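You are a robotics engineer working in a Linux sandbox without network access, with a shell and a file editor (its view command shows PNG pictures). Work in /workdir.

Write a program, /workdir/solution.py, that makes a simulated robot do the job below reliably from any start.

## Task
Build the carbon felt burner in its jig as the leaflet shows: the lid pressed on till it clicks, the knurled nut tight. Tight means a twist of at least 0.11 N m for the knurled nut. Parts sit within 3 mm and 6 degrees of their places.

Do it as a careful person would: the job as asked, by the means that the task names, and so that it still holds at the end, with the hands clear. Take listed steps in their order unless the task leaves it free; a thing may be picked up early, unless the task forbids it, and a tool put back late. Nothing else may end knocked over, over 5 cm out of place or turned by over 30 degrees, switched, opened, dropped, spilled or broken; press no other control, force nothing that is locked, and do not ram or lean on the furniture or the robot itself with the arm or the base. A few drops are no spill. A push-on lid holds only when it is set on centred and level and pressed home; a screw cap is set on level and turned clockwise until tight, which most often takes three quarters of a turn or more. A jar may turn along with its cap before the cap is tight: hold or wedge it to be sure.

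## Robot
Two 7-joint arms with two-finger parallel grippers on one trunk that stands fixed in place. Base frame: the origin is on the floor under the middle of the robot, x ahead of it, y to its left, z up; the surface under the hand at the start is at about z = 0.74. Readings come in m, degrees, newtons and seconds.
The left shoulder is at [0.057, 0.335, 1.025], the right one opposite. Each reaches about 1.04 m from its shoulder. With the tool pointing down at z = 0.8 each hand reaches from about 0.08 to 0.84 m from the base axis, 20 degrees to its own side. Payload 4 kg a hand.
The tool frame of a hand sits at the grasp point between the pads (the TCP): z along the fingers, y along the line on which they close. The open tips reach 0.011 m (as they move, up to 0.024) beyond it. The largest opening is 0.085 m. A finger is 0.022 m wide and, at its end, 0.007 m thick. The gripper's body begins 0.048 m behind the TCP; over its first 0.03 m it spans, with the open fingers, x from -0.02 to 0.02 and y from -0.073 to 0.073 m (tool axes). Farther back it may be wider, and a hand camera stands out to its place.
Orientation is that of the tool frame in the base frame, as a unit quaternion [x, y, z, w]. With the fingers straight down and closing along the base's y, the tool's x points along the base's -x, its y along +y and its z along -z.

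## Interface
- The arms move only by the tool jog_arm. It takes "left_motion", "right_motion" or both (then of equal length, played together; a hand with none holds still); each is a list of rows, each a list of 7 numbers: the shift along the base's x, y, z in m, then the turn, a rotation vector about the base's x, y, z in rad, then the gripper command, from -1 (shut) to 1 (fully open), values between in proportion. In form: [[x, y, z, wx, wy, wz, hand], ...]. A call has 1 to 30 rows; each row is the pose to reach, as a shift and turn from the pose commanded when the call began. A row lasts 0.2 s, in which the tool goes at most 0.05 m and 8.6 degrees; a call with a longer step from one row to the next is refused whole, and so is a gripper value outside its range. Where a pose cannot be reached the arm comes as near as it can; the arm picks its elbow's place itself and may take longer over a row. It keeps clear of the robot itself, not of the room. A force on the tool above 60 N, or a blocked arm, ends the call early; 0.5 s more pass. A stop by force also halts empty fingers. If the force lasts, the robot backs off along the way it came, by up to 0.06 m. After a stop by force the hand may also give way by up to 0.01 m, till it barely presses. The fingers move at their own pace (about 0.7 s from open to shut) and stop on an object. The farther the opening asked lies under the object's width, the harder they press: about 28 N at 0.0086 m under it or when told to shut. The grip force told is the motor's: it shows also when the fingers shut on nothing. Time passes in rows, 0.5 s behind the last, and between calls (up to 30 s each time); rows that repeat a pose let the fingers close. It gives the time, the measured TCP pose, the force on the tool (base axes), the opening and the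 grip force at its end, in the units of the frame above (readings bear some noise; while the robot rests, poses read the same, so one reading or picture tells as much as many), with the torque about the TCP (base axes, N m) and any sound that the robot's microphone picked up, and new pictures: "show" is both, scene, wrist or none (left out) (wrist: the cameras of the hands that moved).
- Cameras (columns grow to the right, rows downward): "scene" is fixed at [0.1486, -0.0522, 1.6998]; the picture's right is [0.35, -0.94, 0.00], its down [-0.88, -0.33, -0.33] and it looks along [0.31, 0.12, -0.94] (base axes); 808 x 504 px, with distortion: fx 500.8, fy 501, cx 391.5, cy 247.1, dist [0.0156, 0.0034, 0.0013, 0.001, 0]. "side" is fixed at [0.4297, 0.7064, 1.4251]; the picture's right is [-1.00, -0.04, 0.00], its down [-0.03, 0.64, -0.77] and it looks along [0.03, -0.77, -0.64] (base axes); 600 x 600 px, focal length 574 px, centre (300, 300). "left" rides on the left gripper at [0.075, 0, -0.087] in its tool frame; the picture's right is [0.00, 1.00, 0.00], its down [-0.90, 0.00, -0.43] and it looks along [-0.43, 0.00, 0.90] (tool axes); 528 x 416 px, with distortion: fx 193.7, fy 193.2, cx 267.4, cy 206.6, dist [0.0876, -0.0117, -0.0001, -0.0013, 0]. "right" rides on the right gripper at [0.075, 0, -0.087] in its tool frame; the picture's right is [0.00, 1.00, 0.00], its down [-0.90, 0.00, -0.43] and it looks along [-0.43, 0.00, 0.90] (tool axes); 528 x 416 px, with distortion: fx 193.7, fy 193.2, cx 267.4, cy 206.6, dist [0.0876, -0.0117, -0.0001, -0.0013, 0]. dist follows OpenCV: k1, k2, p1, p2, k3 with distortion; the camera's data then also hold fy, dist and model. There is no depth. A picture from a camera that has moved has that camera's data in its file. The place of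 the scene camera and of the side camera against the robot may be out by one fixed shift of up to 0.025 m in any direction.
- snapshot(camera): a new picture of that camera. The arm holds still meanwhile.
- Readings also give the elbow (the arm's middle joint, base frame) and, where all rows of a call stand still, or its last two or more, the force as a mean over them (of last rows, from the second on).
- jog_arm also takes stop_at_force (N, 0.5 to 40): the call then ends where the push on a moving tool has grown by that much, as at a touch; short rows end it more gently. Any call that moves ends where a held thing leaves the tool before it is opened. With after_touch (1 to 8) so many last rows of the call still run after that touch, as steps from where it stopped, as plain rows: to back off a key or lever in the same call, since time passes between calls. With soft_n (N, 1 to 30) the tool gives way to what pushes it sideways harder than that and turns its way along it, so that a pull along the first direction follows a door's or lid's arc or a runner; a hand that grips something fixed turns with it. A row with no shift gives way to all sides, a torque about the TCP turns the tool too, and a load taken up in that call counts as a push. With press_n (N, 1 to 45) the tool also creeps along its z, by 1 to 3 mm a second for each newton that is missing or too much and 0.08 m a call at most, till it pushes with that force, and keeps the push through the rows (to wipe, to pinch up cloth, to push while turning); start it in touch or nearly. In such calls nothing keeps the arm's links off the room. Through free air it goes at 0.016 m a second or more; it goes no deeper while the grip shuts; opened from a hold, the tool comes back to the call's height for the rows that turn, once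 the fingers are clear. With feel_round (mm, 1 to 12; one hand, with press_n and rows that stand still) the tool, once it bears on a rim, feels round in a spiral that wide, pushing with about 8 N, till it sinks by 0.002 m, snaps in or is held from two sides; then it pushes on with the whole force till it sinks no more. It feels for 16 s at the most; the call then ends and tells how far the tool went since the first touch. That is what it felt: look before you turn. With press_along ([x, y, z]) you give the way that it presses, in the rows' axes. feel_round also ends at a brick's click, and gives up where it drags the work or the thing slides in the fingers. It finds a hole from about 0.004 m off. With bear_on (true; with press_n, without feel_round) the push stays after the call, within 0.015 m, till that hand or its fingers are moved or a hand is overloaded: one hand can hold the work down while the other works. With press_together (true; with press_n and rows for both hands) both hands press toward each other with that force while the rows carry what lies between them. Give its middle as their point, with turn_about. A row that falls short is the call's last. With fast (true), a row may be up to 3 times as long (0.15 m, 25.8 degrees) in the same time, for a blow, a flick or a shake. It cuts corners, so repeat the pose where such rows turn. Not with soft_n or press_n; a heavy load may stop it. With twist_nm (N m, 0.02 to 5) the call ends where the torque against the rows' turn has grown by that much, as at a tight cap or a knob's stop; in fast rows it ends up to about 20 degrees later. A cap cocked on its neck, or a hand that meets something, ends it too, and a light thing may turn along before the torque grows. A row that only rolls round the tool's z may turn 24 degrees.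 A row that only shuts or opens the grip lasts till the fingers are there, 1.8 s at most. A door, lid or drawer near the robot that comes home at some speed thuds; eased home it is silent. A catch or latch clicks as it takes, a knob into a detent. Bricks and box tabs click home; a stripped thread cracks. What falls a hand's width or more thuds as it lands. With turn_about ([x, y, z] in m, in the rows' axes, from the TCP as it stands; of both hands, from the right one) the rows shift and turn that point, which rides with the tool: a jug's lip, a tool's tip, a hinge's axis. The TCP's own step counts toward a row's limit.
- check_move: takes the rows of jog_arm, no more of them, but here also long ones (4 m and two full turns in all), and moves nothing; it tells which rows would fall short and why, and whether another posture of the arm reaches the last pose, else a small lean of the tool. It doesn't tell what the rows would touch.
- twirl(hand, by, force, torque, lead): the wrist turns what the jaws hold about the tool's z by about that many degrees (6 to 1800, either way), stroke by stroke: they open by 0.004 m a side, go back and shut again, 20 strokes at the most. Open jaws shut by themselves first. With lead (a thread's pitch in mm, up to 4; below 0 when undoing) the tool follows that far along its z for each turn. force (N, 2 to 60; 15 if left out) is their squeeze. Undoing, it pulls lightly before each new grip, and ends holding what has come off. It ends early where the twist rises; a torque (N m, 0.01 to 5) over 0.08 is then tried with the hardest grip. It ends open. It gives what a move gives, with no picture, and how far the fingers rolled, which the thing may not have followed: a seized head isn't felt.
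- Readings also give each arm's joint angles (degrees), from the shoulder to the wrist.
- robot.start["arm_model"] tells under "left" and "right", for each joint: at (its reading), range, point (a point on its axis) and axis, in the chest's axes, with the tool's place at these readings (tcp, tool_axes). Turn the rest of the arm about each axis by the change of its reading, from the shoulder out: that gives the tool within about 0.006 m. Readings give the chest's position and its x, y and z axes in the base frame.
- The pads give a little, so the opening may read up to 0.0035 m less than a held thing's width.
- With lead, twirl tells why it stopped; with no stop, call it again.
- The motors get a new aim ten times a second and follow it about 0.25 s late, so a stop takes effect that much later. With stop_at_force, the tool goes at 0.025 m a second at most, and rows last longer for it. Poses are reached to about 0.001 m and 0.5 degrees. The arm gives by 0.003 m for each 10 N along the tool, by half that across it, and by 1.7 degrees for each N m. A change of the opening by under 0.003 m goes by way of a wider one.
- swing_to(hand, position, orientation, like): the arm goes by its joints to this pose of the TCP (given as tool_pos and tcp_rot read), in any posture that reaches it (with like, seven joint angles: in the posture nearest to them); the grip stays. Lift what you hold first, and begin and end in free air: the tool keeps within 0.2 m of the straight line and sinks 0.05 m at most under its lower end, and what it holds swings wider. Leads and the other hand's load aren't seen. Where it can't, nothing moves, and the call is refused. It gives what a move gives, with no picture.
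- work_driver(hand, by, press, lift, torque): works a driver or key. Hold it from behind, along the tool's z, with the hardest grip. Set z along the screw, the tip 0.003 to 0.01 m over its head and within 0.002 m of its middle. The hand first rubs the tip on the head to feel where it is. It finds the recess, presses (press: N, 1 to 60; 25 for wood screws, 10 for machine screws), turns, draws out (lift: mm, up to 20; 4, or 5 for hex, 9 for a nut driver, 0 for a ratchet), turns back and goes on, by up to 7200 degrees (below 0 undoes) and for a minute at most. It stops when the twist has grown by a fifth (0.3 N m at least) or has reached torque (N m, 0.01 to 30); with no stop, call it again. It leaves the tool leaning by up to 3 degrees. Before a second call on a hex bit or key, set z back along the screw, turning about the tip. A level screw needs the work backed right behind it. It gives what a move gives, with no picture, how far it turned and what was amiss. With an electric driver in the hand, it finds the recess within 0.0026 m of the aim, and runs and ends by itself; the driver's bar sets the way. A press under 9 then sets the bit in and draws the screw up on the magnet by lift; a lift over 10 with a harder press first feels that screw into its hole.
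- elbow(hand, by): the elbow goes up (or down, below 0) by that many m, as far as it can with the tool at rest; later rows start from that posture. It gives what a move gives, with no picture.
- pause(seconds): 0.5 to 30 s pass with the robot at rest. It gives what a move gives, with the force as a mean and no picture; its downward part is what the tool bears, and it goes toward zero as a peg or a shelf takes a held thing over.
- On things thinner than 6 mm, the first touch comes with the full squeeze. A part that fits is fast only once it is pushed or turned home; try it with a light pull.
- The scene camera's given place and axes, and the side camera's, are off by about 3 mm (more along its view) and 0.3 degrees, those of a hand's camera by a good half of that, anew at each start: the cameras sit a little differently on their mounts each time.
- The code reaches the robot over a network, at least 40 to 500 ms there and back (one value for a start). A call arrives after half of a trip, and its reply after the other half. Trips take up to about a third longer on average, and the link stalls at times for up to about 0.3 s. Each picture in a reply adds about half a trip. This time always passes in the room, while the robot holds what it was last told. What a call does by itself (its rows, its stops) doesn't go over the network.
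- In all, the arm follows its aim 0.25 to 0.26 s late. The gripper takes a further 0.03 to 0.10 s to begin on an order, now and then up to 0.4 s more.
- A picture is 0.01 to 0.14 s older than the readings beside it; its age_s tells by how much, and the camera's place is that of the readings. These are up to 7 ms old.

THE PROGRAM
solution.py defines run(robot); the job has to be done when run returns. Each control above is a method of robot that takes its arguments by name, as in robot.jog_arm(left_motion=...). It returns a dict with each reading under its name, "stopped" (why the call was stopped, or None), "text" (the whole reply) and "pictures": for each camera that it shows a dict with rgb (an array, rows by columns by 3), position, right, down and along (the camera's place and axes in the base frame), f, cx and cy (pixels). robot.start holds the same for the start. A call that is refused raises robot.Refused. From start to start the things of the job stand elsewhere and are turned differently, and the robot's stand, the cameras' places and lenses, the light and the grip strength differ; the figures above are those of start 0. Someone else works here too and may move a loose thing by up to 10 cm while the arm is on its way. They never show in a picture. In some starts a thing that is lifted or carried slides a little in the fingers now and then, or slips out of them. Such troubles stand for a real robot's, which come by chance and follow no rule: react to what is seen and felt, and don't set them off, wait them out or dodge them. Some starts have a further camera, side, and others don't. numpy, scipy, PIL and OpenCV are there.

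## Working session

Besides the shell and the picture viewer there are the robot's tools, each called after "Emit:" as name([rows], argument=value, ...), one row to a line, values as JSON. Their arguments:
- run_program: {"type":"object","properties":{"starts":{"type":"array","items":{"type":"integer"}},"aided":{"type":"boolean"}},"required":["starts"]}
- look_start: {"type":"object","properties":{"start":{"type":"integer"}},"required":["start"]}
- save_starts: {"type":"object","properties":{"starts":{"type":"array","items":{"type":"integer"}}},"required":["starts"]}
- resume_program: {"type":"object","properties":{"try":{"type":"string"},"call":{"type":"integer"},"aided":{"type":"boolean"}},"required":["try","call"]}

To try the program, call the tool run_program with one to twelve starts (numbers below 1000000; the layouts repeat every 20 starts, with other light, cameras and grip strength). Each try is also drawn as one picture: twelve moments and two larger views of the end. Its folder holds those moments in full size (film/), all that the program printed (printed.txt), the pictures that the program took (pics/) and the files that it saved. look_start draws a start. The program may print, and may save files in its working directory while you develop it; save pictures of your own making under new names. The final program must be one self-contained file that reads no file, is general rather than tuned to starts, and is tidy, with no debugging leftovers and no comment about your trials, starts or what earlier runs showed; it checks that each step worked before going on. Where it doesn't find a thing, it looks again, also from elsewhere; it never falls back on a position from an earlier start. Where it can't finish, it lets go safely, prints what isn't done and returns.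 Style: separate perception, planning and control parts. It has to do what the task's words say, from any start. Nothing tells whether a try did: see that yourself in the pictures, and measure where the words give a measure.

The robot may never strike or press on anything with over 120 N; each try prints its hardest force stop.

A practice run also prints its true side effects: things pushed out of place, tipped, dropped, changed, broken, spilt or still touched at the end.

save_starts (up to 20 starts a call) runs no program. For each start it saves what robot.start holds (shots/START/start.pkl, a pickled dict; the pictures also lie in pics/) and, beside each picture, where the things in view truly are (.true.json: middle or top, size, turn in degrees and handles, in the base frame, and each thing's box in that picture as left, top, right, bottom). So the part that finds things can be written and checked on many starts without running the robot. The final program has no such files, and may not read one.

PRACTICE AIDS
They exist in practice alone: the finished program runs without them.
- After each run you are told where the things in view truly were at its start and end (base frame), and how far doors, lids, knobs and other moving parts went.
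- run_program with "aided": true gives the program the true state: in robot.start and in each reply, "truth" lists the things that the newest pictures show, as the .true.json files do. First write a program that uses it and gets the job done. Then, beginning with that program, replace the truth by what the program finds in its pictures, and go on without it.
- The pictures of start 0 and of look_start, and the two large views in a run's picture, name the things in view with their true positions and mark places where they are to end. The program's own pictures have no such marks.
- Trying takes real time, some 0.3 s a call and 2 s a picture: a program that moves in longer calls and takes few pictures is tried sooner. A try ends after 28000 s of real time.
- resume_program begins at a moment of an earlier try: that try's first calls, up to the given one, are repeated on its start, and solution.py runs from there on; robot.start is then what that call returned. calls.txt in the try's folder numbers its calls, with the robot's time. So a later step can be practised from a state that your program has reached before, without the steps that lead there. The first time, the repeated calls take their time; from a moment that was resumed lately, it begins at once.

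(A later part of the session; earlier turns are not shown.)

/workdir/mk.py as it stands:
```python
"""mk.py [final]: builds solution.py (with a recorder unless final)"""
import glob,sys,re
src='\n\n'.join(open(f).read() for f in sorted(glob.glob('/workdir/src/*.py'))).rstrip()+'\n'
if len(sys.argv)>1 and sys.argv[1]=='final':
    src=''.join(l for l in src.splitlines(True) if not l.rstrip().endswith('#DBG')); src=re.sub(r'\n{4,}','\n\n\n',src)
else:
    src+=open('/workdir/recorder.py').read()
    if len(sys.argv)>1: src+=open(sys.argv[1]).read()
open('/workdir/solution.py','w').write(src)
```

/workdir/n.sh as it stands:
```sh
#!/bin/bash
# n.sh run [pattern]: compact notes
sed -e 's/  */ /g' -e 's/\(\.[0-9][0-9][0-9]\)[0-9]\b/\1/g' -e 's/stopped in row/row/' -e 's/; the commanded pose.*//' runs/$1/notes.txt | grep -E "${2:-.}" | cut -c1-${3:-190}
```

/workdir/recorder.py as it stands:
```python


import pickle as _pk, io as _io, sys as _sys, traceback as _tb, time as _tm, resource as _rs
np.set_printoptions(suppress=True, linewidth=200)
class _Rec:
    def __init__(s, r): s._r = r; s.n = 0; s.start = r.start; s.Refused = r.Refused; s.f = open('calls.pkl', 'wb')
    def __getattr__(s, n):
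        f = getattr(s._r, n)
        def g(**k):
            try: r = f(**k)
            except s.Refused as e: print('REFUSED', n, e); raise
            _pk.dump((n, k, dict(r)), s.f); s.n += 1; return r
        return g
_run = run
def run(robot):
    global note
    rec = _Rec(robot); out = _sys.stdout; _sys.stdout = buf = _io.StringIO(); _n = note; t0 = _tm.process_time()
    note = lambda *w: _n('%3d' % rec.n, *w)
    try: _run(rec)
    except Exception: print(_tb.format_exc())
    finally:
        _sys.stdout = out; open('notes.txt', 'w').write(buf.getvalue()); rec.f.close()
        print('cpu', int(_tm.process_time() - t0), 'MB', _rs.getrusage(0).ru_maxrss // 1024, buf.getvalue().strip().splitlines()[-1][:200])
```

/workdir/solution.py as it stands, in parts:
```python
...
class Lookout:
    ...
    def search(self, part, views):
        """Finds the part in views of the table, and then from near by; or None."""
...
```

```bash
cd /workdir; cat ev.py | head -30; python3 ev.py 022; for s in 100 101 106 109 110 118 119 104; do echo == $s; ./n.sh 022_start$s 'wind|tighten|SLID|DROP|FAIL|STUCK|search|jig' 110; done
```

```text
"""ev.py PREFIX: one line per dev run"""
from rl import *
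import re
for r in sorted(glob.glob('runs/%s_*'%sys.argv[1])):
    if not os.path.exists(r+'/notes.txt'): print(r,'no notes'); continue
    C=calls(r); N=open(r+'/notes.txt').read(); T={}
    for c in C:
        for t in c[2].get('truth') or []: T[t['name']]=t
    F=max((np.linalg.norm(c[2].get(s+'_contact_force',[0])),i) for i,c in enumerate(C) for s in SIDES if not (c[1].get('press_n',0)>20))
    odd=[(p.name[-5:],T[p.name]['tilt']) for p in PARTS if p.name in T and T[p.name].get('tilt',0)>2]
    inc=[' '.join(l.split()[:2]) for l in N.splitlines() if re.search(r'SLID|DROP|STUCK|FAIL|felt \[|jig|REFUS|undo|Stopped|Error|press [346]|tighten \S+ False',l)]
    snd=[(i,c[2]['heard']) for i,c in enumerate(C) if c[2].get('heard')]
    print(r[5:],'Fmax %.0f@%d'%F,odd or '',snd,inc,'searches',len({l.split()[0] for l in N.splitlines() if ' search ' in l}),'setdowns',N.count('set down'))
022_start100 Fmax 4@485  [(316, 'snap')] ['344 felt', '415 felt'] searches 0 setdowns 4
022_start101 Fmax 4@263  [(311, 'snap')] ['116 SLID', '188 felt'] searches 0 setdowns 4
022_start104 Fmax 4@409  [(318, 'snap')] [] searches 0 setdowns 2
022_start106 Fmax 9@158  [(244, 'snap')] ['159 felt', '332 SLID'] searches 0 setdowns 1
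022_start109 Fmax 10@188  [(345, 'snap')] ['189 felt', '230 felt', '297 felt'] searches 1 setdowns 2
022_start110 Fmax 4@465  [(280, 'snap')] ['369 STUCK'] searches 0 setdowns 4
022_start118 Fmax 5@343  [(246, 'snap')] ['198 felt', '276 felt'] searches 0 setdowns 0
022_start119 Fmax 9@232  [(281, 'snap')] ['77 SLID', '151 felt', '233 felt'] searches 0 setdowns 1
== 100
509 wind -12.971 0.04
510 wind -13.667 0.17
511 wind -14.477 0.17
512 wind -15.287 0.2
512 tighten 0.17 True 0.019 [ 0.02 -0.02 0.2 ] -15.287 27.4
== 101
116 SLID
502 wind -20.036 0.16
503 wind -20.866 0.19
504 wind -21.675 0.17
504 tighten 0.17 True 0.019 [-0.02 -0.02 0.17] -21.675 25.1
== 106
332 SLID
388 wind -2.749 0.03
389 wind -3.207 0.04
390 wind -3.783 0.18
391 wind -4.585 0.18
392 wind -5.387 0.19
392 tighten 0.17 True 0.020 [ 0. -0.01 0.19] -5.387 38.8
== 109
273 search white wick ring [ 0.487 -0.132 0.762] 0 1.44
273 search gauze cover [ 0.433 -0.352 0.744] 0 1.29
273 search brass flame spreader [ 0.521 -0.033 0.756] 0 1.34
273 search brown burner lid [0.456 0.12 0.781] 90 1.03
273 search knurled nut [ 0.351 -0.254 0.761] 89 0.65
462 wind 75.709 0.21
463 wind 75.046 0.19
464 wind 74.152 0.15
464 tighten 0.17 True 0.018 [ 0.01 -0.02 0.15] 74.152 36.0
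== 110
369 STUCK inf
489 wind -12.629 0.1
490 wind -13.553 0.18
491 wind -13.781 0.21
492 wind -14.591 0.17
492 tighten 0.17 True 0.018 [0.01 0.02 0.17] -14.591 38.7
== 118
367 wind 84.246 0.08
368 wind 83.514 0.18
369 wind 82.781 0.18
370 wind 81.973 0.15
370 tighten 0.17 True 0.019 [ 0. -0.02 0.15] 81.973 30.7
== 119
 77 SLID
396 wind 87.569 0.05
397 wind 86.759 0.18
398 wind 86.111 0.19
399 wind 85.379 0.21
399 tighten 0.17 True 0.019 [ 0.03 -0.02 0.21] 85.379 41.6
== 104
433 wind -16.438 0.04
434 wind -17.135 0.16
435 wind -17.832 0.12
436 wind -18.755 0.22
437 wind -19.452 0.19
437 tighten 0.17 True 0.019 [ 0.02 -0.01 0.19] -19.452 43.5
```

View /workdir/runs/022_start100/film.png

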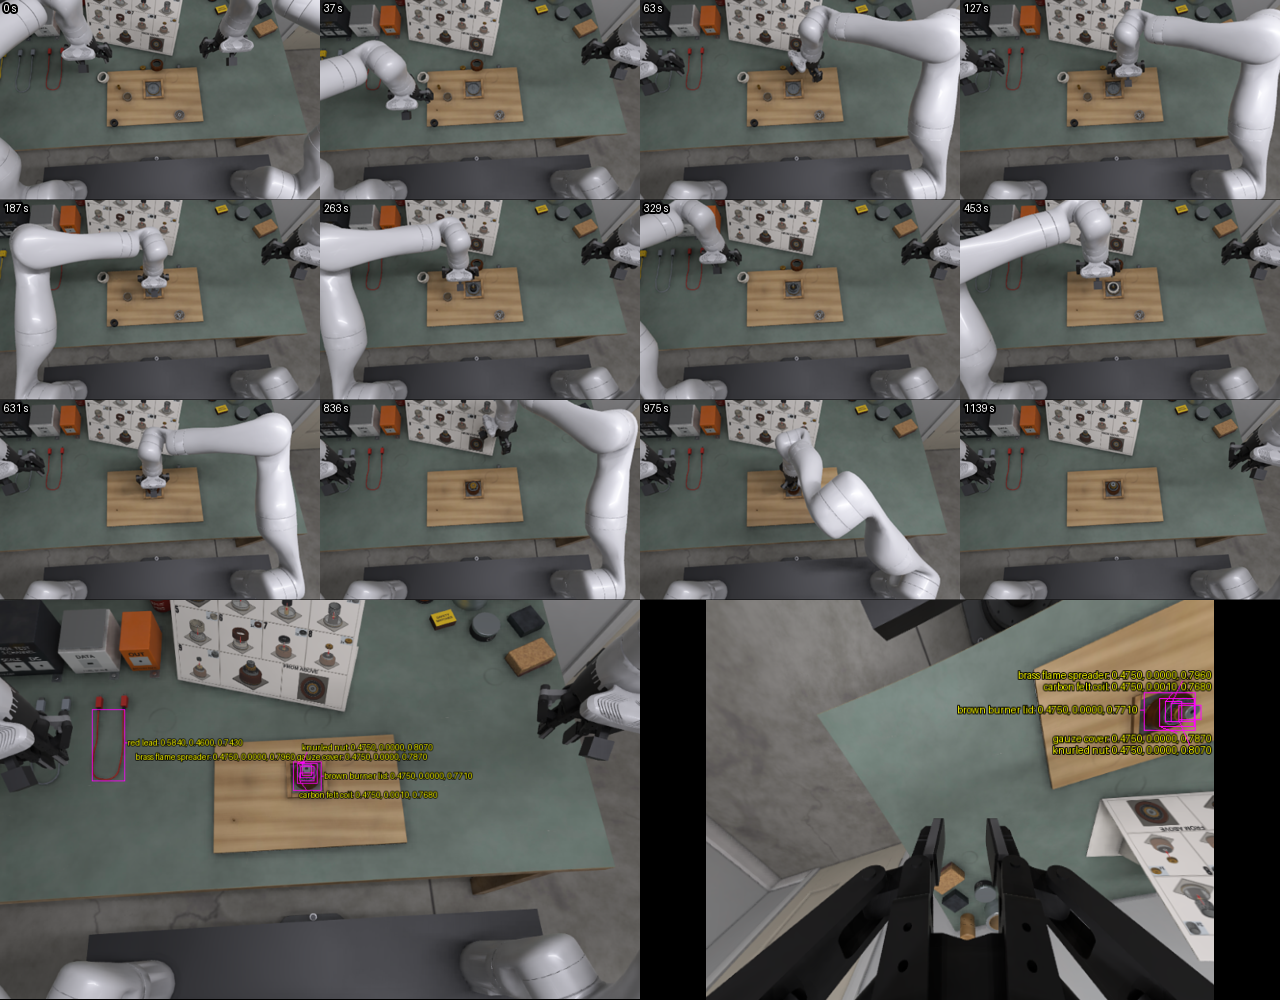

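```bash
cd /workdir; python3 mk.py final; cp solution.py final_a.py; python3 - <<'E'
import ast,re
s=open('solution.py').read(); t=ast.parse(s)
names=[n.id for n in ast.walk(t) if isinstance(n,ast.Name) and isinstance(n.ctx,ast.Load)]+[n.attr for n in ast.walk(t) if isinstance(n,ast.Attribute) and isinstance(n.ctx,ast.Load)]
for n in ast.walk(t):
    if isinstance(n,(ast.FunctionDef,ast.ClassDef)) and n.name not in names: print('unused def',n.name)
    if isinstance(n,ast.Attribute) and isinstance(n.ctx,ast.Store) and n.attr not in names: print('unused attr',n.attr)
    if isinstance(n,ast.FunctionDef):
        loads={m.id for m in ast.walk(n) if isinstance(m,ast.Name) and isinstance(m.ctx,ast.Load)}
        for m in ast.walk(n):
            if isinstance(m,ast.Name) and isinstance(m.ctx,ast.Store) and m.id not in loads and m.id!='_': print('unused var',n.name,m.id)
        for a in n.args.args:
            if a.arg not in loads and a.arg!='self': print('unused arg',n.name,a.arg)
for n in t.body:
    if isinstance(n,ast.Assign):
        for m in ast.walk(n.targets[0]):
            if isinstance(m,ast.Name) and m.id not in names: print('unused const',m.id)
print([l for l in s.splitlines() if re.search(r'print|open\(|truth|pickle',l)])
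E
grep -n '  # \|^ *# [^=]' solution.py | cut -c1-150
```

```text
unused arg over_burner side
unused def run
unused def __init__
unused def __init__
unused def __init__
unused def __init__
unused def __init__
['        print(f"Stopped: {trouble}. Not built in:", ", ".join(part.name for part in PARTS if part not in built))']
20:# The job: sizes in metres, heights in the base frame
29:NUT_TWIRL = 0.16                                # N m, at which running the nut down ends
30:NUT_TWISTS = (0.17, 0.17, 0.15, 0.135, 0.125)   # N m to be borne, grip by grip: all over the 0.11 asked for
38:    solid: tuple                # rings of material: (inner radius, outer radius, bottom, top)
39:    edges: tuple                # circles that show as an edge: (radius, height)
40:    lines: tuple = ()           # circles that show as a thin bright line
41:    cover: tuple = ()           # rings of other parts that hide some of it
42:    reversible: bool = True     # whether both of its ends look alike
43:    grip: float = 0.0           # how far below its top the finger tips go
44:    press_opening: float = 0.0  # at which the finger tips meet its top alone
45:    entry: float = 0.0          # the height of its lower face when it meets the burner
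46:    seat: float = 0.0           # and when it is home
47:    travel: float = 0.0         # the last of the way there, which takes pressing or screwing
48:    probe: float = 0.003        # how far past its loose seat the hand feels for it
100:PARTS = (TUBE, FELT, WALL, WICK, LID, GAUZE, SPREADER, NUT)     # in the leaflet's order
104:# Geometry
180:# Perception: pictures
221:    mount: np.ndarray = field(default_factory=lambda: np.zeros(6))      # shift and turn in its own axes
222:    offset: np.ndarray = field(default_factory=lambda: np.zeros(3))     # from its told place to the arm's reading
223:    wood: np.ndarray = None                                             # the colours of board and mat
321:# Perception: fitting the drawing of a part to pictures
347:    curve: np.ndarray       # which line of the drawing each point is on
348:    bright: np.ndarray      # a thin bright line rather than an edge
504:# Perception: the board, the jig and the leaflet
510:    board: np.ndarray           # the middle of the board, at z = 0
512:    tin: np.ndarray             # the foot of the tin's axis, at z = 0
513:    leaflet: tuple = None       # the middle of its lower edge, and the direction in which it leans away
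514:    built: list = field(default_factory=list)       # the parts that are in the burner
646:# Perception: calibrating a hand's camera
692:# Perception: finding the loose parts
695:LEVEL = (0.004, 0.004, 0.0005), (0, 0, 0.3)     # the play of a part that stands or lies level
861:# Perception: parts in the hand and in the burner
938:# Planning
942:TRAVEL_HEIGHT = 0.865       # of the TCP: the fingers and what they hold pass over everything on the board
987:    loose: dict = field(default_factory=dict)       # part -> its last sighting
1015:    width: float            # of the part between the pads
1016:    held: Pose              # the part in the tool's frame
1053:PITCHED_UPS = np.array([tool_rotation(0, pitch)[2] for pitch in PITCHES])       # the vertical in the tool's frame
1169:# Control: one hand
1353:# Control: looking
1371:        self.upper_ends = {}        # part -> its axis when it was last let go
1372:        self.misses = []            # where the fingers did not get the part that is being built in
1501:# Control: the job
1504:SLID = 0.0009           # a held part that shows this far from where it did has moved in the fingers
1505:HOME_PLAY = 0.0022      # a part's top is to be this near to its height
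1522:    # ---------------------------------------------------------------- picking up and putting down
1603:    # ---------------------------------------------------------------- putting a part on the burner
1662:    # ---------------------------------------------------------------- the nut
1720:    # ---------------------------------------------------------------- the whole
1737:        if part is NUT and rise < -0.0025:      # its thread catches one way up only, and its faces look alike
```

Emit:
run_program(starts=[202,203,205,207,208,211,212,213,214,215])

```text
start 202: the program ran to its end; ended at 883 s after 441 calls; force stops 0; side effects: none; picture: runs/023_start202/film.png
truly, at the start (base frame, m): brass core tube middle [0.614, 0.124, 0.756], turned -51.0 degrees; carbon felt coil middle [0.518, 0.156, 0.764], turned 157.0 degrees; drilled inner wall middle [0.299, -0.08, 0.758], turned 125.0 degrees; white wick ring middle [0.51, -0.219, 0.76], turned 98.0 degrees; gauze cover middle [0.616, 0.029, 0.744], turned 95.0 degrees; brass flame spreader middle [0.323, 0.004, 0.757], turned -40.0 degrees; brown burner lid middle [0.552, -0.108, 0.762], turned 30.0 degrees; knurled nut middle [0.323, -0.19, 0.758], turned 21.0 degrees; burner tin middle [0.475, 0.0, 0.78], turned -90.0 degrees; felt burner project board middle [0.445, 0.0, 0.752], turned -90.0 degrees; felt burner leaflet middle [0.755, -0.11, 0.873], turned -91.0 degrees
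truly, at the end (base frame, m): brass core tube middle [0.475, 0.0, 0.772], turned -51.0 degrees; carbon felt coil middle [0.475, 0.001, 0.768], turned 157.0 degrees; drilled inner wall middle [0.475, 0.0, 0.768], turned 127.0 degrees; white wick ring middle [0.475, 0.0, 0.767], turned 167.0 degrees; gauze cover middle [0.475, 0.0, 0.787], turned 92.0 degrees; brass flame spreader middle [0.475, 0.0, 0.796], turned -39.0 degrees; brown burner lid middle [0.475, 0.0, 0.771], turned 29.0 degrees; knurled nut middle [0.475, 0.0, 0.807], turned -2.0 degrees; red lead middle [0.584, 0.46, 0.743]

start 203: the program ran to its end; ended at 766 s after 386 calls; force stops 0; side effects: none; picture: runs/023_start203/film.png
truly, at the start (base frame, m): brass core tube middle [0.279, 0.217, 0.768], turned -107.0 degrees; carbon felt coil middle [0.512, 0.084, 0.764], turned -175.0 degrees; drilled inner wall middle [0.291, 0.131, 0.764], turned 81.0 degrees; white wick ring middle [0.501, 0.225, 0.763], turned -40.0 degrees; gauze cover middle [0.388, 0.137, 0.756], turned -20.0 degrees; brass flame spreader middle [0.447, -0.142, 0.757], turned 118.0 degrees; brown burner lid middle [0.307, -0.055, 0.762], turned -158.0 degrees; knurled nut middle [0.384, 0.188, 0.758], turned -96.0 degrees; red lead middle [0.534, 0.51, 0.743]; red plug middle [0.652, 0.48, 0.746], turned -90.0 degrees; red plug middle [0.652, 0.54, 0.746], turned -90.0 degrees; burner tin middle [0.425, 0.05, 0.78], turned -90.0 degrees; felt burner project board middle [0.395, 0.05, 0.752], turned -90.0 degrees; grey lead middle [0.534, 0.65, 0.742]; grey plug middle [0.651, 0.62, 0.745], turned -90.0 degrees; felt burner leaflet middle [0.7, 0.005, 0.873], turned -101.0 degrees
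truly, at the end (base frame, m): brass core tube middle [0.426, 0.05, 0.772], turned -108.0 degrees; carbon felt coil middle [0.426, 0.05, 0.768], turned -175.0 degrees; drilled inner wall middle [0.426, 0.05, 0.768], turned 80.0 degrees; white wick ring middle [0.426, 0.05, 0.767], turned -41.0 degrees; gauze cover middle [0.426, 0.05, 0.787], turned -11.0 degrees; brass flame spreader middle [0.426, 0.05, 0.796], turned 117.0 degrees; brown burner lid middle [0.425, 0.05, 0.771], turned -162.0 degrees; knurled nut middle [0.425, 0.05, 0.807], turned -119.0 degrees; red lead middle [0.534, 0.51, 0.743]; red plug middle [0.652, 0.48, 0.746], turned -90.0 degrees

start 205: the program ran to its end; ended at 923 s after 470 calls; force stops 0; side effects: none; picture: runs/023_start205/film.png
truly, at the start (base frame, m): brass core tube middle [0.361, 0.066, 0.768], turned -89.0 degrees; carbon felt coil middle [0.401, 0.056, 0.764], turned 66.0 degrees; drilled inner wall middle [0.571, 0.268, 0.758], turned -154.0 degrees; white wick ring middle [0.452, 0.311, 0.751], turned 44.0 degrees; gauze cover middle [0.379, -0.251, 0.744], turned -137.0 degrees; brass flame spreader middle [0.282, 0.211, 0.745], turned -44.0 degrees; brown burner lid middle [0.608, 0.121, 0.75], turned 27.0 degrees; knurled nut middle [0.322, 0.06, 0.758], turned -156.0 degrees; burner tin middle [0.475, 0.05, 0.78], turned -90.0 degrees; felt burner project board middle [0.445, 0.05, 0.752], turned -90.0 degrees; red lead middle [0.584, 0.51, 0.743]; felt burner leaflet middle [0.808, 0.038, 0.873], turned -95.0 degrees; red plug middle [0.702, 0.48, 0.746], turned -90.0 degrees
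truly, at the end (base frame, m): brass core tube middle [0.476, 0.05, 0.772], turned -89.0 degrees; carbon felt coil middle [0.476, 0.05, 0.768], turned 66.0 degrees; drilled inner wall middle [0.476, 0.05, 0.768], turned 146.0 degrees; white wick ring middle [0.475, 0.05, 0.767], turned 4.0 degrees; gauze cover middle [0.476, 0.051, 0.787], turned -138.0 degrees; brass flame spreader middle [0.476, 0.051, 0.796], turned -57.0 degrees; brown burner lid middle [0.475, 0.05, 0.771], turned 27.0 degrees; knurled nut middle [0.475, 0.05, 0.807], turned -179.0 degrees; red lead middle [0.584, 0.51, 0.743]

start 207: the program ran to its end; ended at 796 s after 401 calls; force stops 0; side effects: none; picture: runs/023_start207/film.png
truly, at the start (base frame, m): brass core tube middle [0.52, 0.0, 0.768], turned -64.0 degrees; carbon felt coil middle [0.561, 0.097, 0.752], turned -129.0 degrees; drilled inner wall middle [0.465, 0.203, 0.752], turned -35.0 degrees; white wick ring middle [0.293, -0.164, 0.763], turned -73.0 degrees; gauze cover middle [0.295, 0.086, 0.756], turned -107.0 degrees; brass flame spreader middle [0.231, -0.257, 0.745], turned 154.0 degrees; brown burner lid middle [0.558, -0.188, 0.75], turned 135.0 degrees; knurled nut middle [0.373, -0.208, 0.758], turned -80.0 degrees; red lead middle [0.534, 0.41, 0.743]; burner tin middle [0.425, -0.05, 0.78], turned -90.0 degrees; felt burner project board middle [0.395, -0.05, 0.752], turned -90.0 degrees; red plug middle [0.652, 0.38, 0.746], turned -90.0 degrees; felt burner leaflet middle [0.739, -0.044, 0.873], turned -97.0 degrees; red plug middle [0.652, 0.44, 0.746], turned -90.0 degrees; grey lead middle [0.534, 0.55, 0.742]; grey plug middle [0.651, 0.52, 0.745], turned -90.0 degrees
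truly, at the end (base frame, m): brass core tube middle [0.425, -0.05, 0.772], turned -66.0 degrees; carbon felt coil middle [0.425, -0.05, 0.768], turned -129.0 degrees; drilled inner wall middle [0.425, -0.05, 0.768], turned -84.0 degrees; white wick ring middle [0.425, -0.05, 0.767], turned -73.0 degrees; gauze cover middle [0.425, -0.05, 0.787], turned -107.0 degrees; brass flame spreader middle [0.425, -0.05, 0.796], turned 153.0 degrees; brown burner lid middle [0.425, -0.05, 0.771], turned 134.0 degrees; knurled nut middle [0.425, -0.05, 0.807], turned -101.0 degrees; red lead middle [0.534, 0.41, 0.743]; grey lead middle [0.534, 0.55, 0.742]; red plug middle [0.652, 0.38, 0.746], turned -90.0 degrees; red plug middle [0.652, 0.44, 0.746], turned -90.0 degrees

start 208: the program ran to its end; ended at 743 s after 378 calls; force stops 0; side effects: none; picture: runs/023_start208/film.png
truly, at the start (base frame, m): brass core tube middle [0.345, 0.272, 0.756], turned -107.0 degrees; carbon felt coil middle [0.503, -0.017, 0.764], turned 73.0 degrees; drilled inner wall middle [0.331, 0.226, 0.764], turned -49.0 degrees; white wick ring middle [0.421, -0.059, 0.763], turned -112.0 degrees; gauze cover middle [0.39, -0.23, 0.744], turned -8.0 degrees; brass flame spreader middle [0.353, -0.158, 0.757], turned -46.0 degrees; brown burner lid middle [0.52, -0.1, 0.762], turned 158.0 degrees; knurled nut middle [0.562, 0.069, 0.746], turned 28.0 degrees; burner tin middle [0.425, 0.05, 0.78], turned -90.0 degrees; felt burner project board middle [0.395, 0.05, 0.752], turned -90.0 degrees; felt burner leaflet middle [0.742, 0.082, 0.873], turned -81.0 degrees; red lead middle [0.534, 0.51, 0.743]; red plug middle [0.652, 0.48, 0.746], turned -90.0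 degrees; red plug middle [0.652, 0.54, 0.746], turned -90.0 degrees; yellow match box middle [0.845, -0.325, 0.748], turned -75.0 degrees
truly, at the end (base frame, m): brass core tube middle [0.426, 0.05, 0.772], turned -107.0 degrees; carbon felt coil middle [0.426, 0.05, 0.768], turned 72.0 degrees; drilled inner wall middle [0.426, 0.05, 0.768], turned -49.0 degrees; white wick ring middle [0.426, 0.05, 0.767], turned -112.0 degrees; gauze cover middle [0.426, 0.05, 0.787], turned -7.0 degrees; brass flame spreader middle [0.426, 0.05, 0.796], turned -40.0 degrees; brown burner lid middle [0.425, 0.05, 0.771], turned 157.0 degrees; knurled nut middle [0.425, 0.05, 0.807], turned 10.0 degrees; red lead middle [0.534, 0.51, 0.743]; red plug middle [0.652, 0.48, 0.746], turned -90.0 degrees

start 211: the program ran to its end; ended at 1034 s after 603 calls; force stops 0; side effects: none; picture: runs/023_start211/film.png
truly, at the start (base frame, m): brass core tube middle [0.298, 0.19, 0.756], turned -9.0 degrees; carbon felt coil middle [0.237, 0.024, 0.752], turned -33.0 degrees; drilled inner wall middle [0.274, -0.178, 0.764], turned -161.0 degrees; white wick ring middle [0.411, -0.143, 0.763], turned 56.0 degrees; gauze cover middle [0.365, 0.164, 0.755], turned -67.0 degrees; brass flame spreader middle [0.303, -0.274, 0.745], turned -17.0 degrees; brown burner lid middle [0.578, -0.016, 0.75], turned 23.0 degrees; knurled nut middle [0.564, -0.102, 0.746], turned 25.0 degrees; burner tin middle [0.425, -0.05, 0.78], turned -90.0 degrees; felt burner project board middle [0.395, -0.05, 0.752], turned -90.0 degrees; red lead middle [0.534, 0.41, 0.743]; red plug middle [0.652, 0.38, 0.746], turned -90.0 degrees; red plug middle [0.652, 0.44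, 0.746], turned -90.0 degrees; felt burner leaflet middle [0.75, -0.002, 0.873], turned -91.0 degrees; grey lead middle [0.534, 0.55, 0.742]
truly, at the end (base frame, m): brass core tube middle [0.425, -0.05, 0.772], turned 120.0 degrees; carbon felt coil middle [0.425, -0.049, 0.768], turned 3.0 degrees; drilled inner wall middle [0.426, -0.05, 0.768], turned -168.0 degrees; white wick ring middle [0.425, -0.05, 0.767], turned 104.0 degrees; gauze cover middle [0.426, -0.05, 0.787], turned 110.0 degrees; brass flame spreader middle [0.425, -0.05, 0.797], turned -106.0 degrees; brown burner lid middle [0.425, -0.05, 0.773], turned -3.0 degrees; knurled nut middle [0.425, -0.05, 0.808], turned -144.0 degrees; red lead middle [0.534, 0.41, 0.743]; grey lead middle [0.534, 0.55, 0.742]; red plug middle [0.652, 0.38, 0.746], turned -90.0 degrees; red plug middle [0.652, 0.44, 0.746], turned -90.0 degrees

start 212: the program ran to its end; ended at 1011 s after 531 calls; force stops 0; side effects: none; picture: runs/023_start212/film.png
truly, at the start (base frame, m): brass core tube middle [0.515, 0.1, 0.768], turned -1.0 degrees; carbon felt coil middle [0.605, 0.044, 0.752], turned 162.0 degrees; drilled inner wall middle [0.591, -0.113, 0.758], turned 46.0 degrees; white wick ring middle [0.335, -0.046, 0.763], turned -75.0 degrees; gauze cover middle [0.359, 0.054, 0.756], turned 68.0 degrees; brass flame spreader middle [0.449, 0.083, 0.757], turned -102.0 degrees; brown burner lid middle [0.406, -0.273, 0.75], turned 162.0 degrees; knurled nut middle [0.603, -0.039, 0.746], turned -57.0 degrees; burner tin middle [0.475, 0.0, 0.78], turned -90.0 degrees; felt burner project board middle [0.445, 0.0, 0.752], turned -90.0 degrees; red lead middle [0.584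, 0.46, 0.743]; red plug middle [0.702, 0.43, 0.746], turned -90.0 degrees; felt burner leaflet middle [0.785, -0.065, 0.873], turned -82.0 degrees; red plug middle [0.702, 0.49, 0.746], turned -90.0 degrees
truly, at the end (base frame, m): brass core tube middle [0.475, 0.001, 0.772], turned -3.0 degrees; carbon felt coil middle [0.475, 0.0, 0.768], turned 162.0 degrees; drilled inner wall middle [0.475, -0.001, 0.768], turned 34.0 degrees; white wick ring middle [0.475, 0.0, 0.767], turned -79.0 degrees; gauze cover middle [0.475, 0.001, 0.787], turned 67.0 degrees; brass flame spreader middle [0.475, 0.001, 0.796], turned -108.0 degrees; brown burner lid middle [0.475, 0.0, 0.771], turned 169.0 degrees; knurled nut middle [0.475, 0.0, 0.807], turned -14.0 degrees; red lead middle [0.584, 0.46, 0.743]

start 213: the program ran to its end; ended at 905 s after 412 calls; force stops 0; side effects: none; picture: runs/023_start213/film.png
truly, at the start (base frame, m): brass core tube middle [0.253, 0.019, 0.756], turned 72.0 degrees; carbon felt coil middle [0.267, -0.111, 0.764], turned 99.0 degrees; drilled inner wall middle [0.538, 0.108, 0.759], turned 96.0 degrees; white wick ring middle [0.393, 0.235, 0.751], turned 30.0 degrees; gauze cover middle [0.471, -0.246, 0.744], turned -49.0 degrees; brass flame spreader middle [0.287, 0.126, 0.757], turned -57.0 degrees; brown burner lid middle [0.292, -0.255, 0.75], turned 123.0 degrees; knurled nut middle [0.227, 0.07, 0.746], turned -49.0 degrees; burner tin middle [0.425, 0.0, 0.78], turned -90.0 degrees; felt burner project board middle [0.395, 0.0, 0.752], turned -90.0 degrees; felt burner leaflet middle [0.754, -0.031, 0.873], turned -74.0 degrees
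truly, at the end (base frame, m): brass core tube middle [0.425, 0.0, 0.772], turned 71.0 degrees; carbon felt coil middle [0.425, 0.0, 0.768], turned 99.0 degrees; drilled inner wall middle [0.426, 0.0, 0.768], turned 97.0 degrees; white wick ring middle [0.425, 0.001, 0.767], turned -60.0 degrees; gauze cover middle [0.425, 0.0, 0.787], turned 0.0 degrees; brass flame spreader middle [0.425, 0.0, 0.796], turned -59.0 degrees; brown burner lid middle [0.425, 0.0, 0.771], turned -178.0 degrees; knurled nut middle [0.425, 0.0, 0.807], turned -72.0 degrees; red lead middle [0.534, 0.46, 0.743]; red plug middle [0.652, 0.43, 0.746], turned -90.0 degrees; grey lead middle [0.534, 0.6, 0.742]; red plug middle [0.652, 0.49, 0.746], turned -90.0 degrees

start 214: the program ran to its end; ended at 1028 s after 442 calls; force stops 0; side effects: none; picture: runs/023_start214/film.png
truly, at the start (base frame, m): brass core tube middle [0.594, 0.079, 0.756], turned -66.0 degrees; carbon felt coil middle [0.552, 0.111, 0.764], turned -144.0 degrees; drilled inner wall middle [0.598, 0.167, 0.752], turned -166.0 degrees; white wick ring middle [0.475, 0.352, 0.751], turned -75.0 degrees; gauze cover middle [0.312, -0.061, 0.755], turned 140.0 degrees; brass flame spreader middle [0.353, 0.02, 0.757], turned -23.0 degrees; brown burner lid middle [0.508, -0.148, 0.75], turned -39.0 degrees; knurled nut middle [0.436, -0.052, 0.758], turned -79.0 degrees; burner tin middle [0.475, 0.1, 0.78], turned -90.0 degrees; felt burner project board middle [0.445, 0.1, 0.752], turned -90.0 degrees
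truly, at the end (base frame, m): brass core tube middle [0.475, 0.1, 0.772], turned 75.0 degrees; carbon felt coil middle [0.475, 0.099, 0.768], turned -108.0 degrees; drilled inner wall middle [0.475, 0.099, 0.768], turned -167.0 degrees; white wick ring middle [0.475, 0.1, 0.767], turned -133.0 degrees; gauze cover middle [0.475, 0.1, 0.787], turned 147.0 degrees; brass flame spreader middle [0.475, 0.099, 0.796], turned -23.0 degrees; brown burner lid middle [0.475, 0.1, 0.771], turned 30.0 degrees; knurled nut middle [0.475, 0.1, 0.807], turned -90.0 degrees; red lead middle [0.584, 0.56, 0.743]; burner tin middle [0.475, 0.1, 0.78], turned -91.0 degrees

start 215: the program ran to its end; ended at 929 s after 437 calls; force stops 0; side effects: none; picture: runs/023_start215/film.png
truly, at the start (base frame, m): brass core tube middle [0.419, 0.158, 0.768], turned -118.0 degrees; carbon felt coil middle [0.242, -0.015, 0.752], turned -120.0 degrees; drilled inner wall middle [0.576, -0.002, 0.752], turned -113.0 degrees; white wick ring middle [0.523, 0.177, 0.763], turned -45.0 degrees; gauze cover middle [0.282, -0.142, 0.756], turned -116.0 degrees; brass flame spreader middle [0.376, -0.193, 0.745], turned 177.0 degrees; brown burner lid middle [0.519, -0.084, 0.762], turned -43.0 degrees; knurled nut middle [0.283, 0.096, 0.758], turned -70.0 degrees; burner tin middle [0.425, 0.05, 0.78], turned -90.0 degrees; felt burner project board middle [0.395, 0.05, 0.752], turned -90.0 degrees; felt burner leaflet middle [0.758, 0.029, 0.873], turned -92.0 degrees
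truly, at the end (base frame, m): brass core tube middle [0.425, 0.05, 0.772], turned -119.0 degrees; carbon felt coil middle [0.425, 0.05, 0.768], turned -121.0 degrees; drilled inner wall middle [0.426, 0.05, 0.768], turned -113.0 degrees; white wick ring middle [0.425, 0.05, 0.767], turned -35.0 degrees; gauze cover middle [0.425, 0.05, 0.787], turned -160.0 degrees; brass flame spreader middle [0.425, 0.05, 0.797], turned 142.0 degrees; brown burner lid middle [0.425, 0.05, 0.773], turned -73.0 degrees; knurled nut middle [0.425, 0.05, 0.808], turned 112.0 degrees; red lead middle [0.534, 0.51, 0.743]; red plug middle [0.652, 0.48, 0.746], turned -90.0 degrees
```

```bash
cd /workdir; ls runs/023_start211 runs/023_start211/film; for s in 202 203 205 207 208 211 212 213 214 215; do echo $s $(wc -c < runs/023_start$s/printed.txt) $(grep -c . runs/023_start$s/calls.txt); done; head -5 runs/023_start211/calls.txt; grep -n -i 'snap\b\|heard\|press_n' runs/023_start211/calls.txt | cut -c1-250 | head -40
```

```text
runs/023_start211:
calls.txt
film
film.png
pics
printed.txt
solution.py

runs/023_start211/film:
00_0s.png
01_22s.png
02_62s.png
03_120s.png
04_169s.png
05_213s.png
06_311s.png
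07_384s.png
08_556s.png
09_685s.png
10_947s.png
11_1034s.png
202 0 441
203 0 386
205 0 470
207 0 401
208 0 378
211 0 603
212 0 531
213 0 412
214 0 442
215 0 437
1 2.6 s swing_to
2 5.9 s swing_to
3 8.5 s jog_arm
4 8.6 s snapshot
5 12.1 s jog_arm
```

View /workdir/runs/023_start211/film.png

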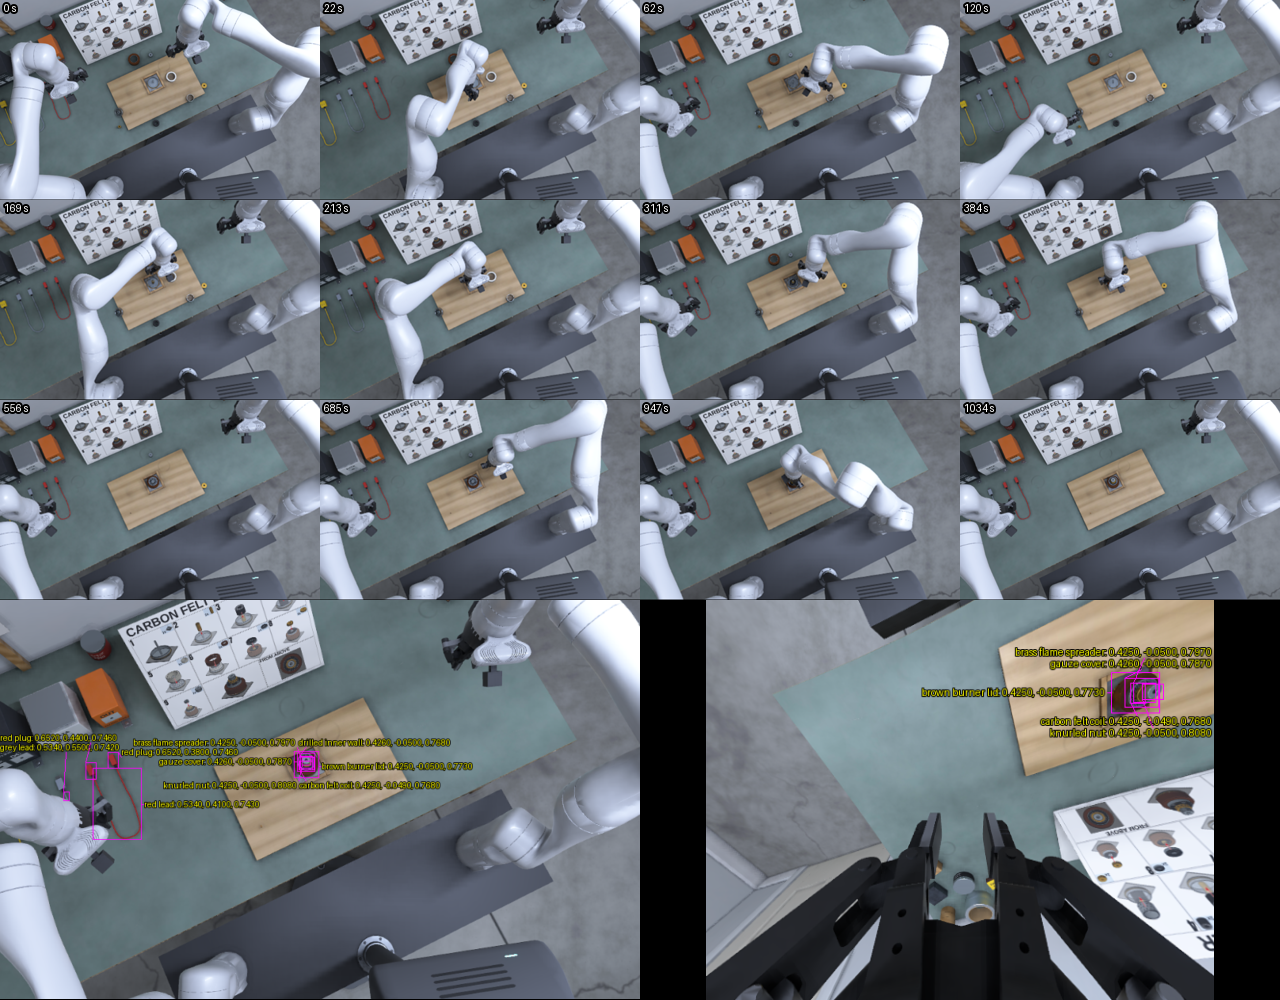

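```bash
cd /workdir; cat a5.py; for r in 016_start67 022_start100 022_start109 022_start118; do echo == $r; ./n.sh $r . 150 | awk '/BUILT white/{f=1} f{print} /BUILT brown/{f=0}' | grep -E 'down|felt|touch|press|centred|in hand|closed'; done; python3 mk.py
```

```text
from rl import *
def show(r,a,b,names):
    C=calls(r)
    for i in range(a,b):
        n,k,x=C[i]
        s='right' if 'right_motion' in k else 'left' if 'left_motion' in k else None
        o=[i,n,{kk:v for kk,v in k.items() if 'motion' not in kk}]
        if s and s+'_width' in x: o+=[np.array(x[s+'_tool_pos'])*1e3,x[s+'_width'],x[s+'_contact_force']]
        o+=[x.get('heard'),(x.get('stopped') or '')[:40]]
        for nm in names:
            t=tr(C[i],nm)
            if t: o+=[nm[-5:],np.array(t['centre'])*1e3,t.get('tilt')]
        print(*o)
if __name__=='__main__':
    show('runs/'+sys.argv[1],int(sys.argv[2]),int(sys.argv[3]),sys.argv[4:])
== 016_start67
230 closed 0.060 [ 0.8 -0.4 0.7] 28.1
235 in hand [-0.778 -0. 18.796] [-0.872 0.178 18.809] 1.33 [-0.398 0.200 18.808] 1.34 free [-0.398 0.189 18.919] [ 0.008 0.001 -1. ] 1.35 0.060
238 down [ 0.286 0.358 -3.208] [-0.6 -0.6 3.2] False
244 touch [0.150 0.269 0.909 ] [-0.2 -0.4 1. ]
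245 press 22 [0.050 1.169 0.209 ] [-2.9 -3.3 20. ] {'snap'}
== 022_start100
278 closed 0.06 [ 1.2 0.4 -0.2] 27.6
284 set down at [ 0.214 -0.866 -0.538] [0.3 0.5 0.6] 0.06
302 closed 0.059 [ 0. -0.1 -0.5] 22.4
307 in hand [-0.245 0. 18.299 ] [ 0.017 0.231 18.297] 1.41 [ 0.104 0.248 18.297] 1.37 free [ 0.036 0.247 18.455] [ 0.005 0.000 -1. ] 1.37 0.059
310 down [-0.069 0.087 -1.197] [-0.1 0.6 0.4] False
316 touch [ 0.891 -0.153 0.909 ] [ 1. -0.3 1.2]
317 press 22 [ 1.191 0.847 -0.991 ] [-4.2 -4. 21.2] {'snap'}
== 022_start109
331 closed 0.060 [-0.3 -0.5 0.4] 28.8
336 in hand [-0.005 0. 17.699] [ 0.366 0.335 17.703] 1.37 [ 0.432 0.314 17.705] 1.34 free [ 0.354 0.311 18.041] [ 0.012 -0.002 -1. ] 1.35 0.060
339 down [-0.337 0.490 -1.004] [ 1.5 0.6 -0.3] False
345 touch [ 0.062 -0.334 0.809 ] [-0.1 0.9 0.4]
346 press 22 [ 0.562 -1.934 -1.591 ] [-0.9 2.4 20.6] {'snap'}
== 022_start118
232 closed 0.060 [0.2 0.2 0.5] 24.9
237 in hand [-0.037 -0. 19. ] [ 0.176 0.229 19.010] 1.38 [ 0.259 0.164 19.018 ] 1.35 free [ 0.117 0.208 19.244] [ 0.002 -0.002 -1. ] 1.35 0.060
240 down [ 0.157 -0.335 -0.214] [-0.7 0.9 0.8] False
246 touch [ 0.475 -0.032 0.909 ] [-0.5 -0.9 0.3]
247 press 22 [ 0.575 0.967 -1.091 ] [-3.2 -4.1 22.1] {'snap'}
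```

Emit:
run_program(starts=[211,215], aided=true)

```text
start 211: the program ran to its end; ended at 827 s after 437 calls; force stops 0; side effects: none; picture: runs/024_start211/film.png
truly, at the start (base frame, m): brass core tube middle [0.298, 0.19, 0.756], turned -9.0 degrees; carbon felt coil middle [0.237, 0.024, 0.752], turned -33.0 degrees; drilled inner wall middle [0.274, -0.178, 0.764], turned -161.0 degrees; white wick ring middle [0.411, -0.143, 0.763], turned 56.0 degrees; gauze cover middle [0.365, 0.164, 0.755], turned -67.0 degrees; brass flame spreader middle [0.303, -0.274, 0.745], turned -17.0 degrees; brown burner lid middle [0.578, -0.016, 0.75], turned 23.0 degrees; knurled nut middle [0.564, -0.102, 0.746], turned 25.0 degrees; burner tin middle [0.425, -0.05, 0.78], turned -90.0 degrees; felt burner project board middle [0.395, -0.05, 0.752], turned -90.0 degrees; red lead middle [0.534, 0.41, 0.743]; red plug middle [0.652, 0.38, 0.746], turned -90.0 degrees; red plug middle [0.652, 0.44, 0.746], turned -90.0 degrees; felt burner leaflet middle [0.75, -0.002, 0.873], turned -91.0 degrees; grey lead middle [0.534, 0.55, 0.742]
truly, at the end (base frame, m): brass core tube middle [0.424, -0.05, 0.772], turned -10.0 degrees; carbon felt coil middle [0.424, -0.05, 0.768], turned -34.0 degrees; drilled inner wall middle [0.424, -0.05, 0.768], turned -170.0 degrees; white wick ring middle [0.425, -0.05, 0.767], turned 105.0 degrees; gauze cover middle [0.425, -0.05, 0.787], turned -130.0 degrees; brass flame spreader middle [0.424, -0.05, 0.796], turned 72.0 degrees; brown burner lid middle [0.425, -0.05, 0.771], turned 24.0 degrees; knurled nut middle [0.425, -0.05, 0.807], turned 3.0 degrees; red lead middle [0.534, 0.41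, 0.743]; grey lead middle [0.534, 0.55, 0.742]; red plug middle [0.652, 0.38, 0.746], turned -90.0 degrees; red plug middle [0.652, 0.44, 0.746], turned -90.0 degrees
cpu 76 MB 298 434   BUILT knurled nut [ 0.4249 -0.0495  0.    ] 821.2

start 215: the program ran to its end; ended at 810 s after 374 calls; force stops 0; side effects: none; picture: runs/024_start215/film.png
truly, at the start (base frame, m): brass core tube middle [0.419, 0.158, 0.768], turned -118.0 degrees; carbon felt coil middle [0.242, -0.015, 0.752], turned -120.0 degrees; drilled inner wall middle [0.576, -0.002, 0.752], turned -113.0 degrees; white wick ring middle [0.523, 0.177, 0.763], turned -45.0 degrees; gauze cover middle [0.282, -0.142, 0.756], turned -116.0 degrees; brass flame spreader middle [0.376, -0.193, 0.745], turned 177.0 degrees; brown burner lid middle [0.519, -0.084, 0.762], turned -43.0 degrees; knurled nut middle [0.283, 0.096, 0.758], turned -70.0 degrees; burner tin middle [0.425, 0.05, 0.78], turned -90.0 degrees; felt burner project board middle [0.395, 0.05, 0.752], turned -90.0 degrees; felt burner leaflet middle [0.758, 0.029, 0.873], turned -92.0 degrees
truly, at the end (base frame, m): brass core tube middle [0.425, 0.05, 0.772], turned -121.0 degrees; carbon felt coil middle [0.424, 0.049, 0.768], turned -122.0 degrees; drilled inner wall middle [0.424, 0.049, 0.768], turned -113.0 degrees; white wick ring middle [0.424, 0.05, 0.767], turned -46.0 degrees; gauze cover middle [0.425, 0.05, 0.787], turned -119.0 degrees; brass flame spreader middle [0.425, 0.051, 0.796], turned 177.0 degrees; brown burner lid middle [0.425, 0.05, 0.771], turned -43.0 degrees; knurled nut middle [0.425, 0.05, 0.807], turned -93.0 degrees; red lead middle [0.534, 0.51, 0.743]; red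 plug middle [0.652, 0.48, 0.746], turned -90.0 degrees
cpu 48 MB 281 371   BUILT knurled nut [0.4249 0.0499 0.    ] 801.1
```

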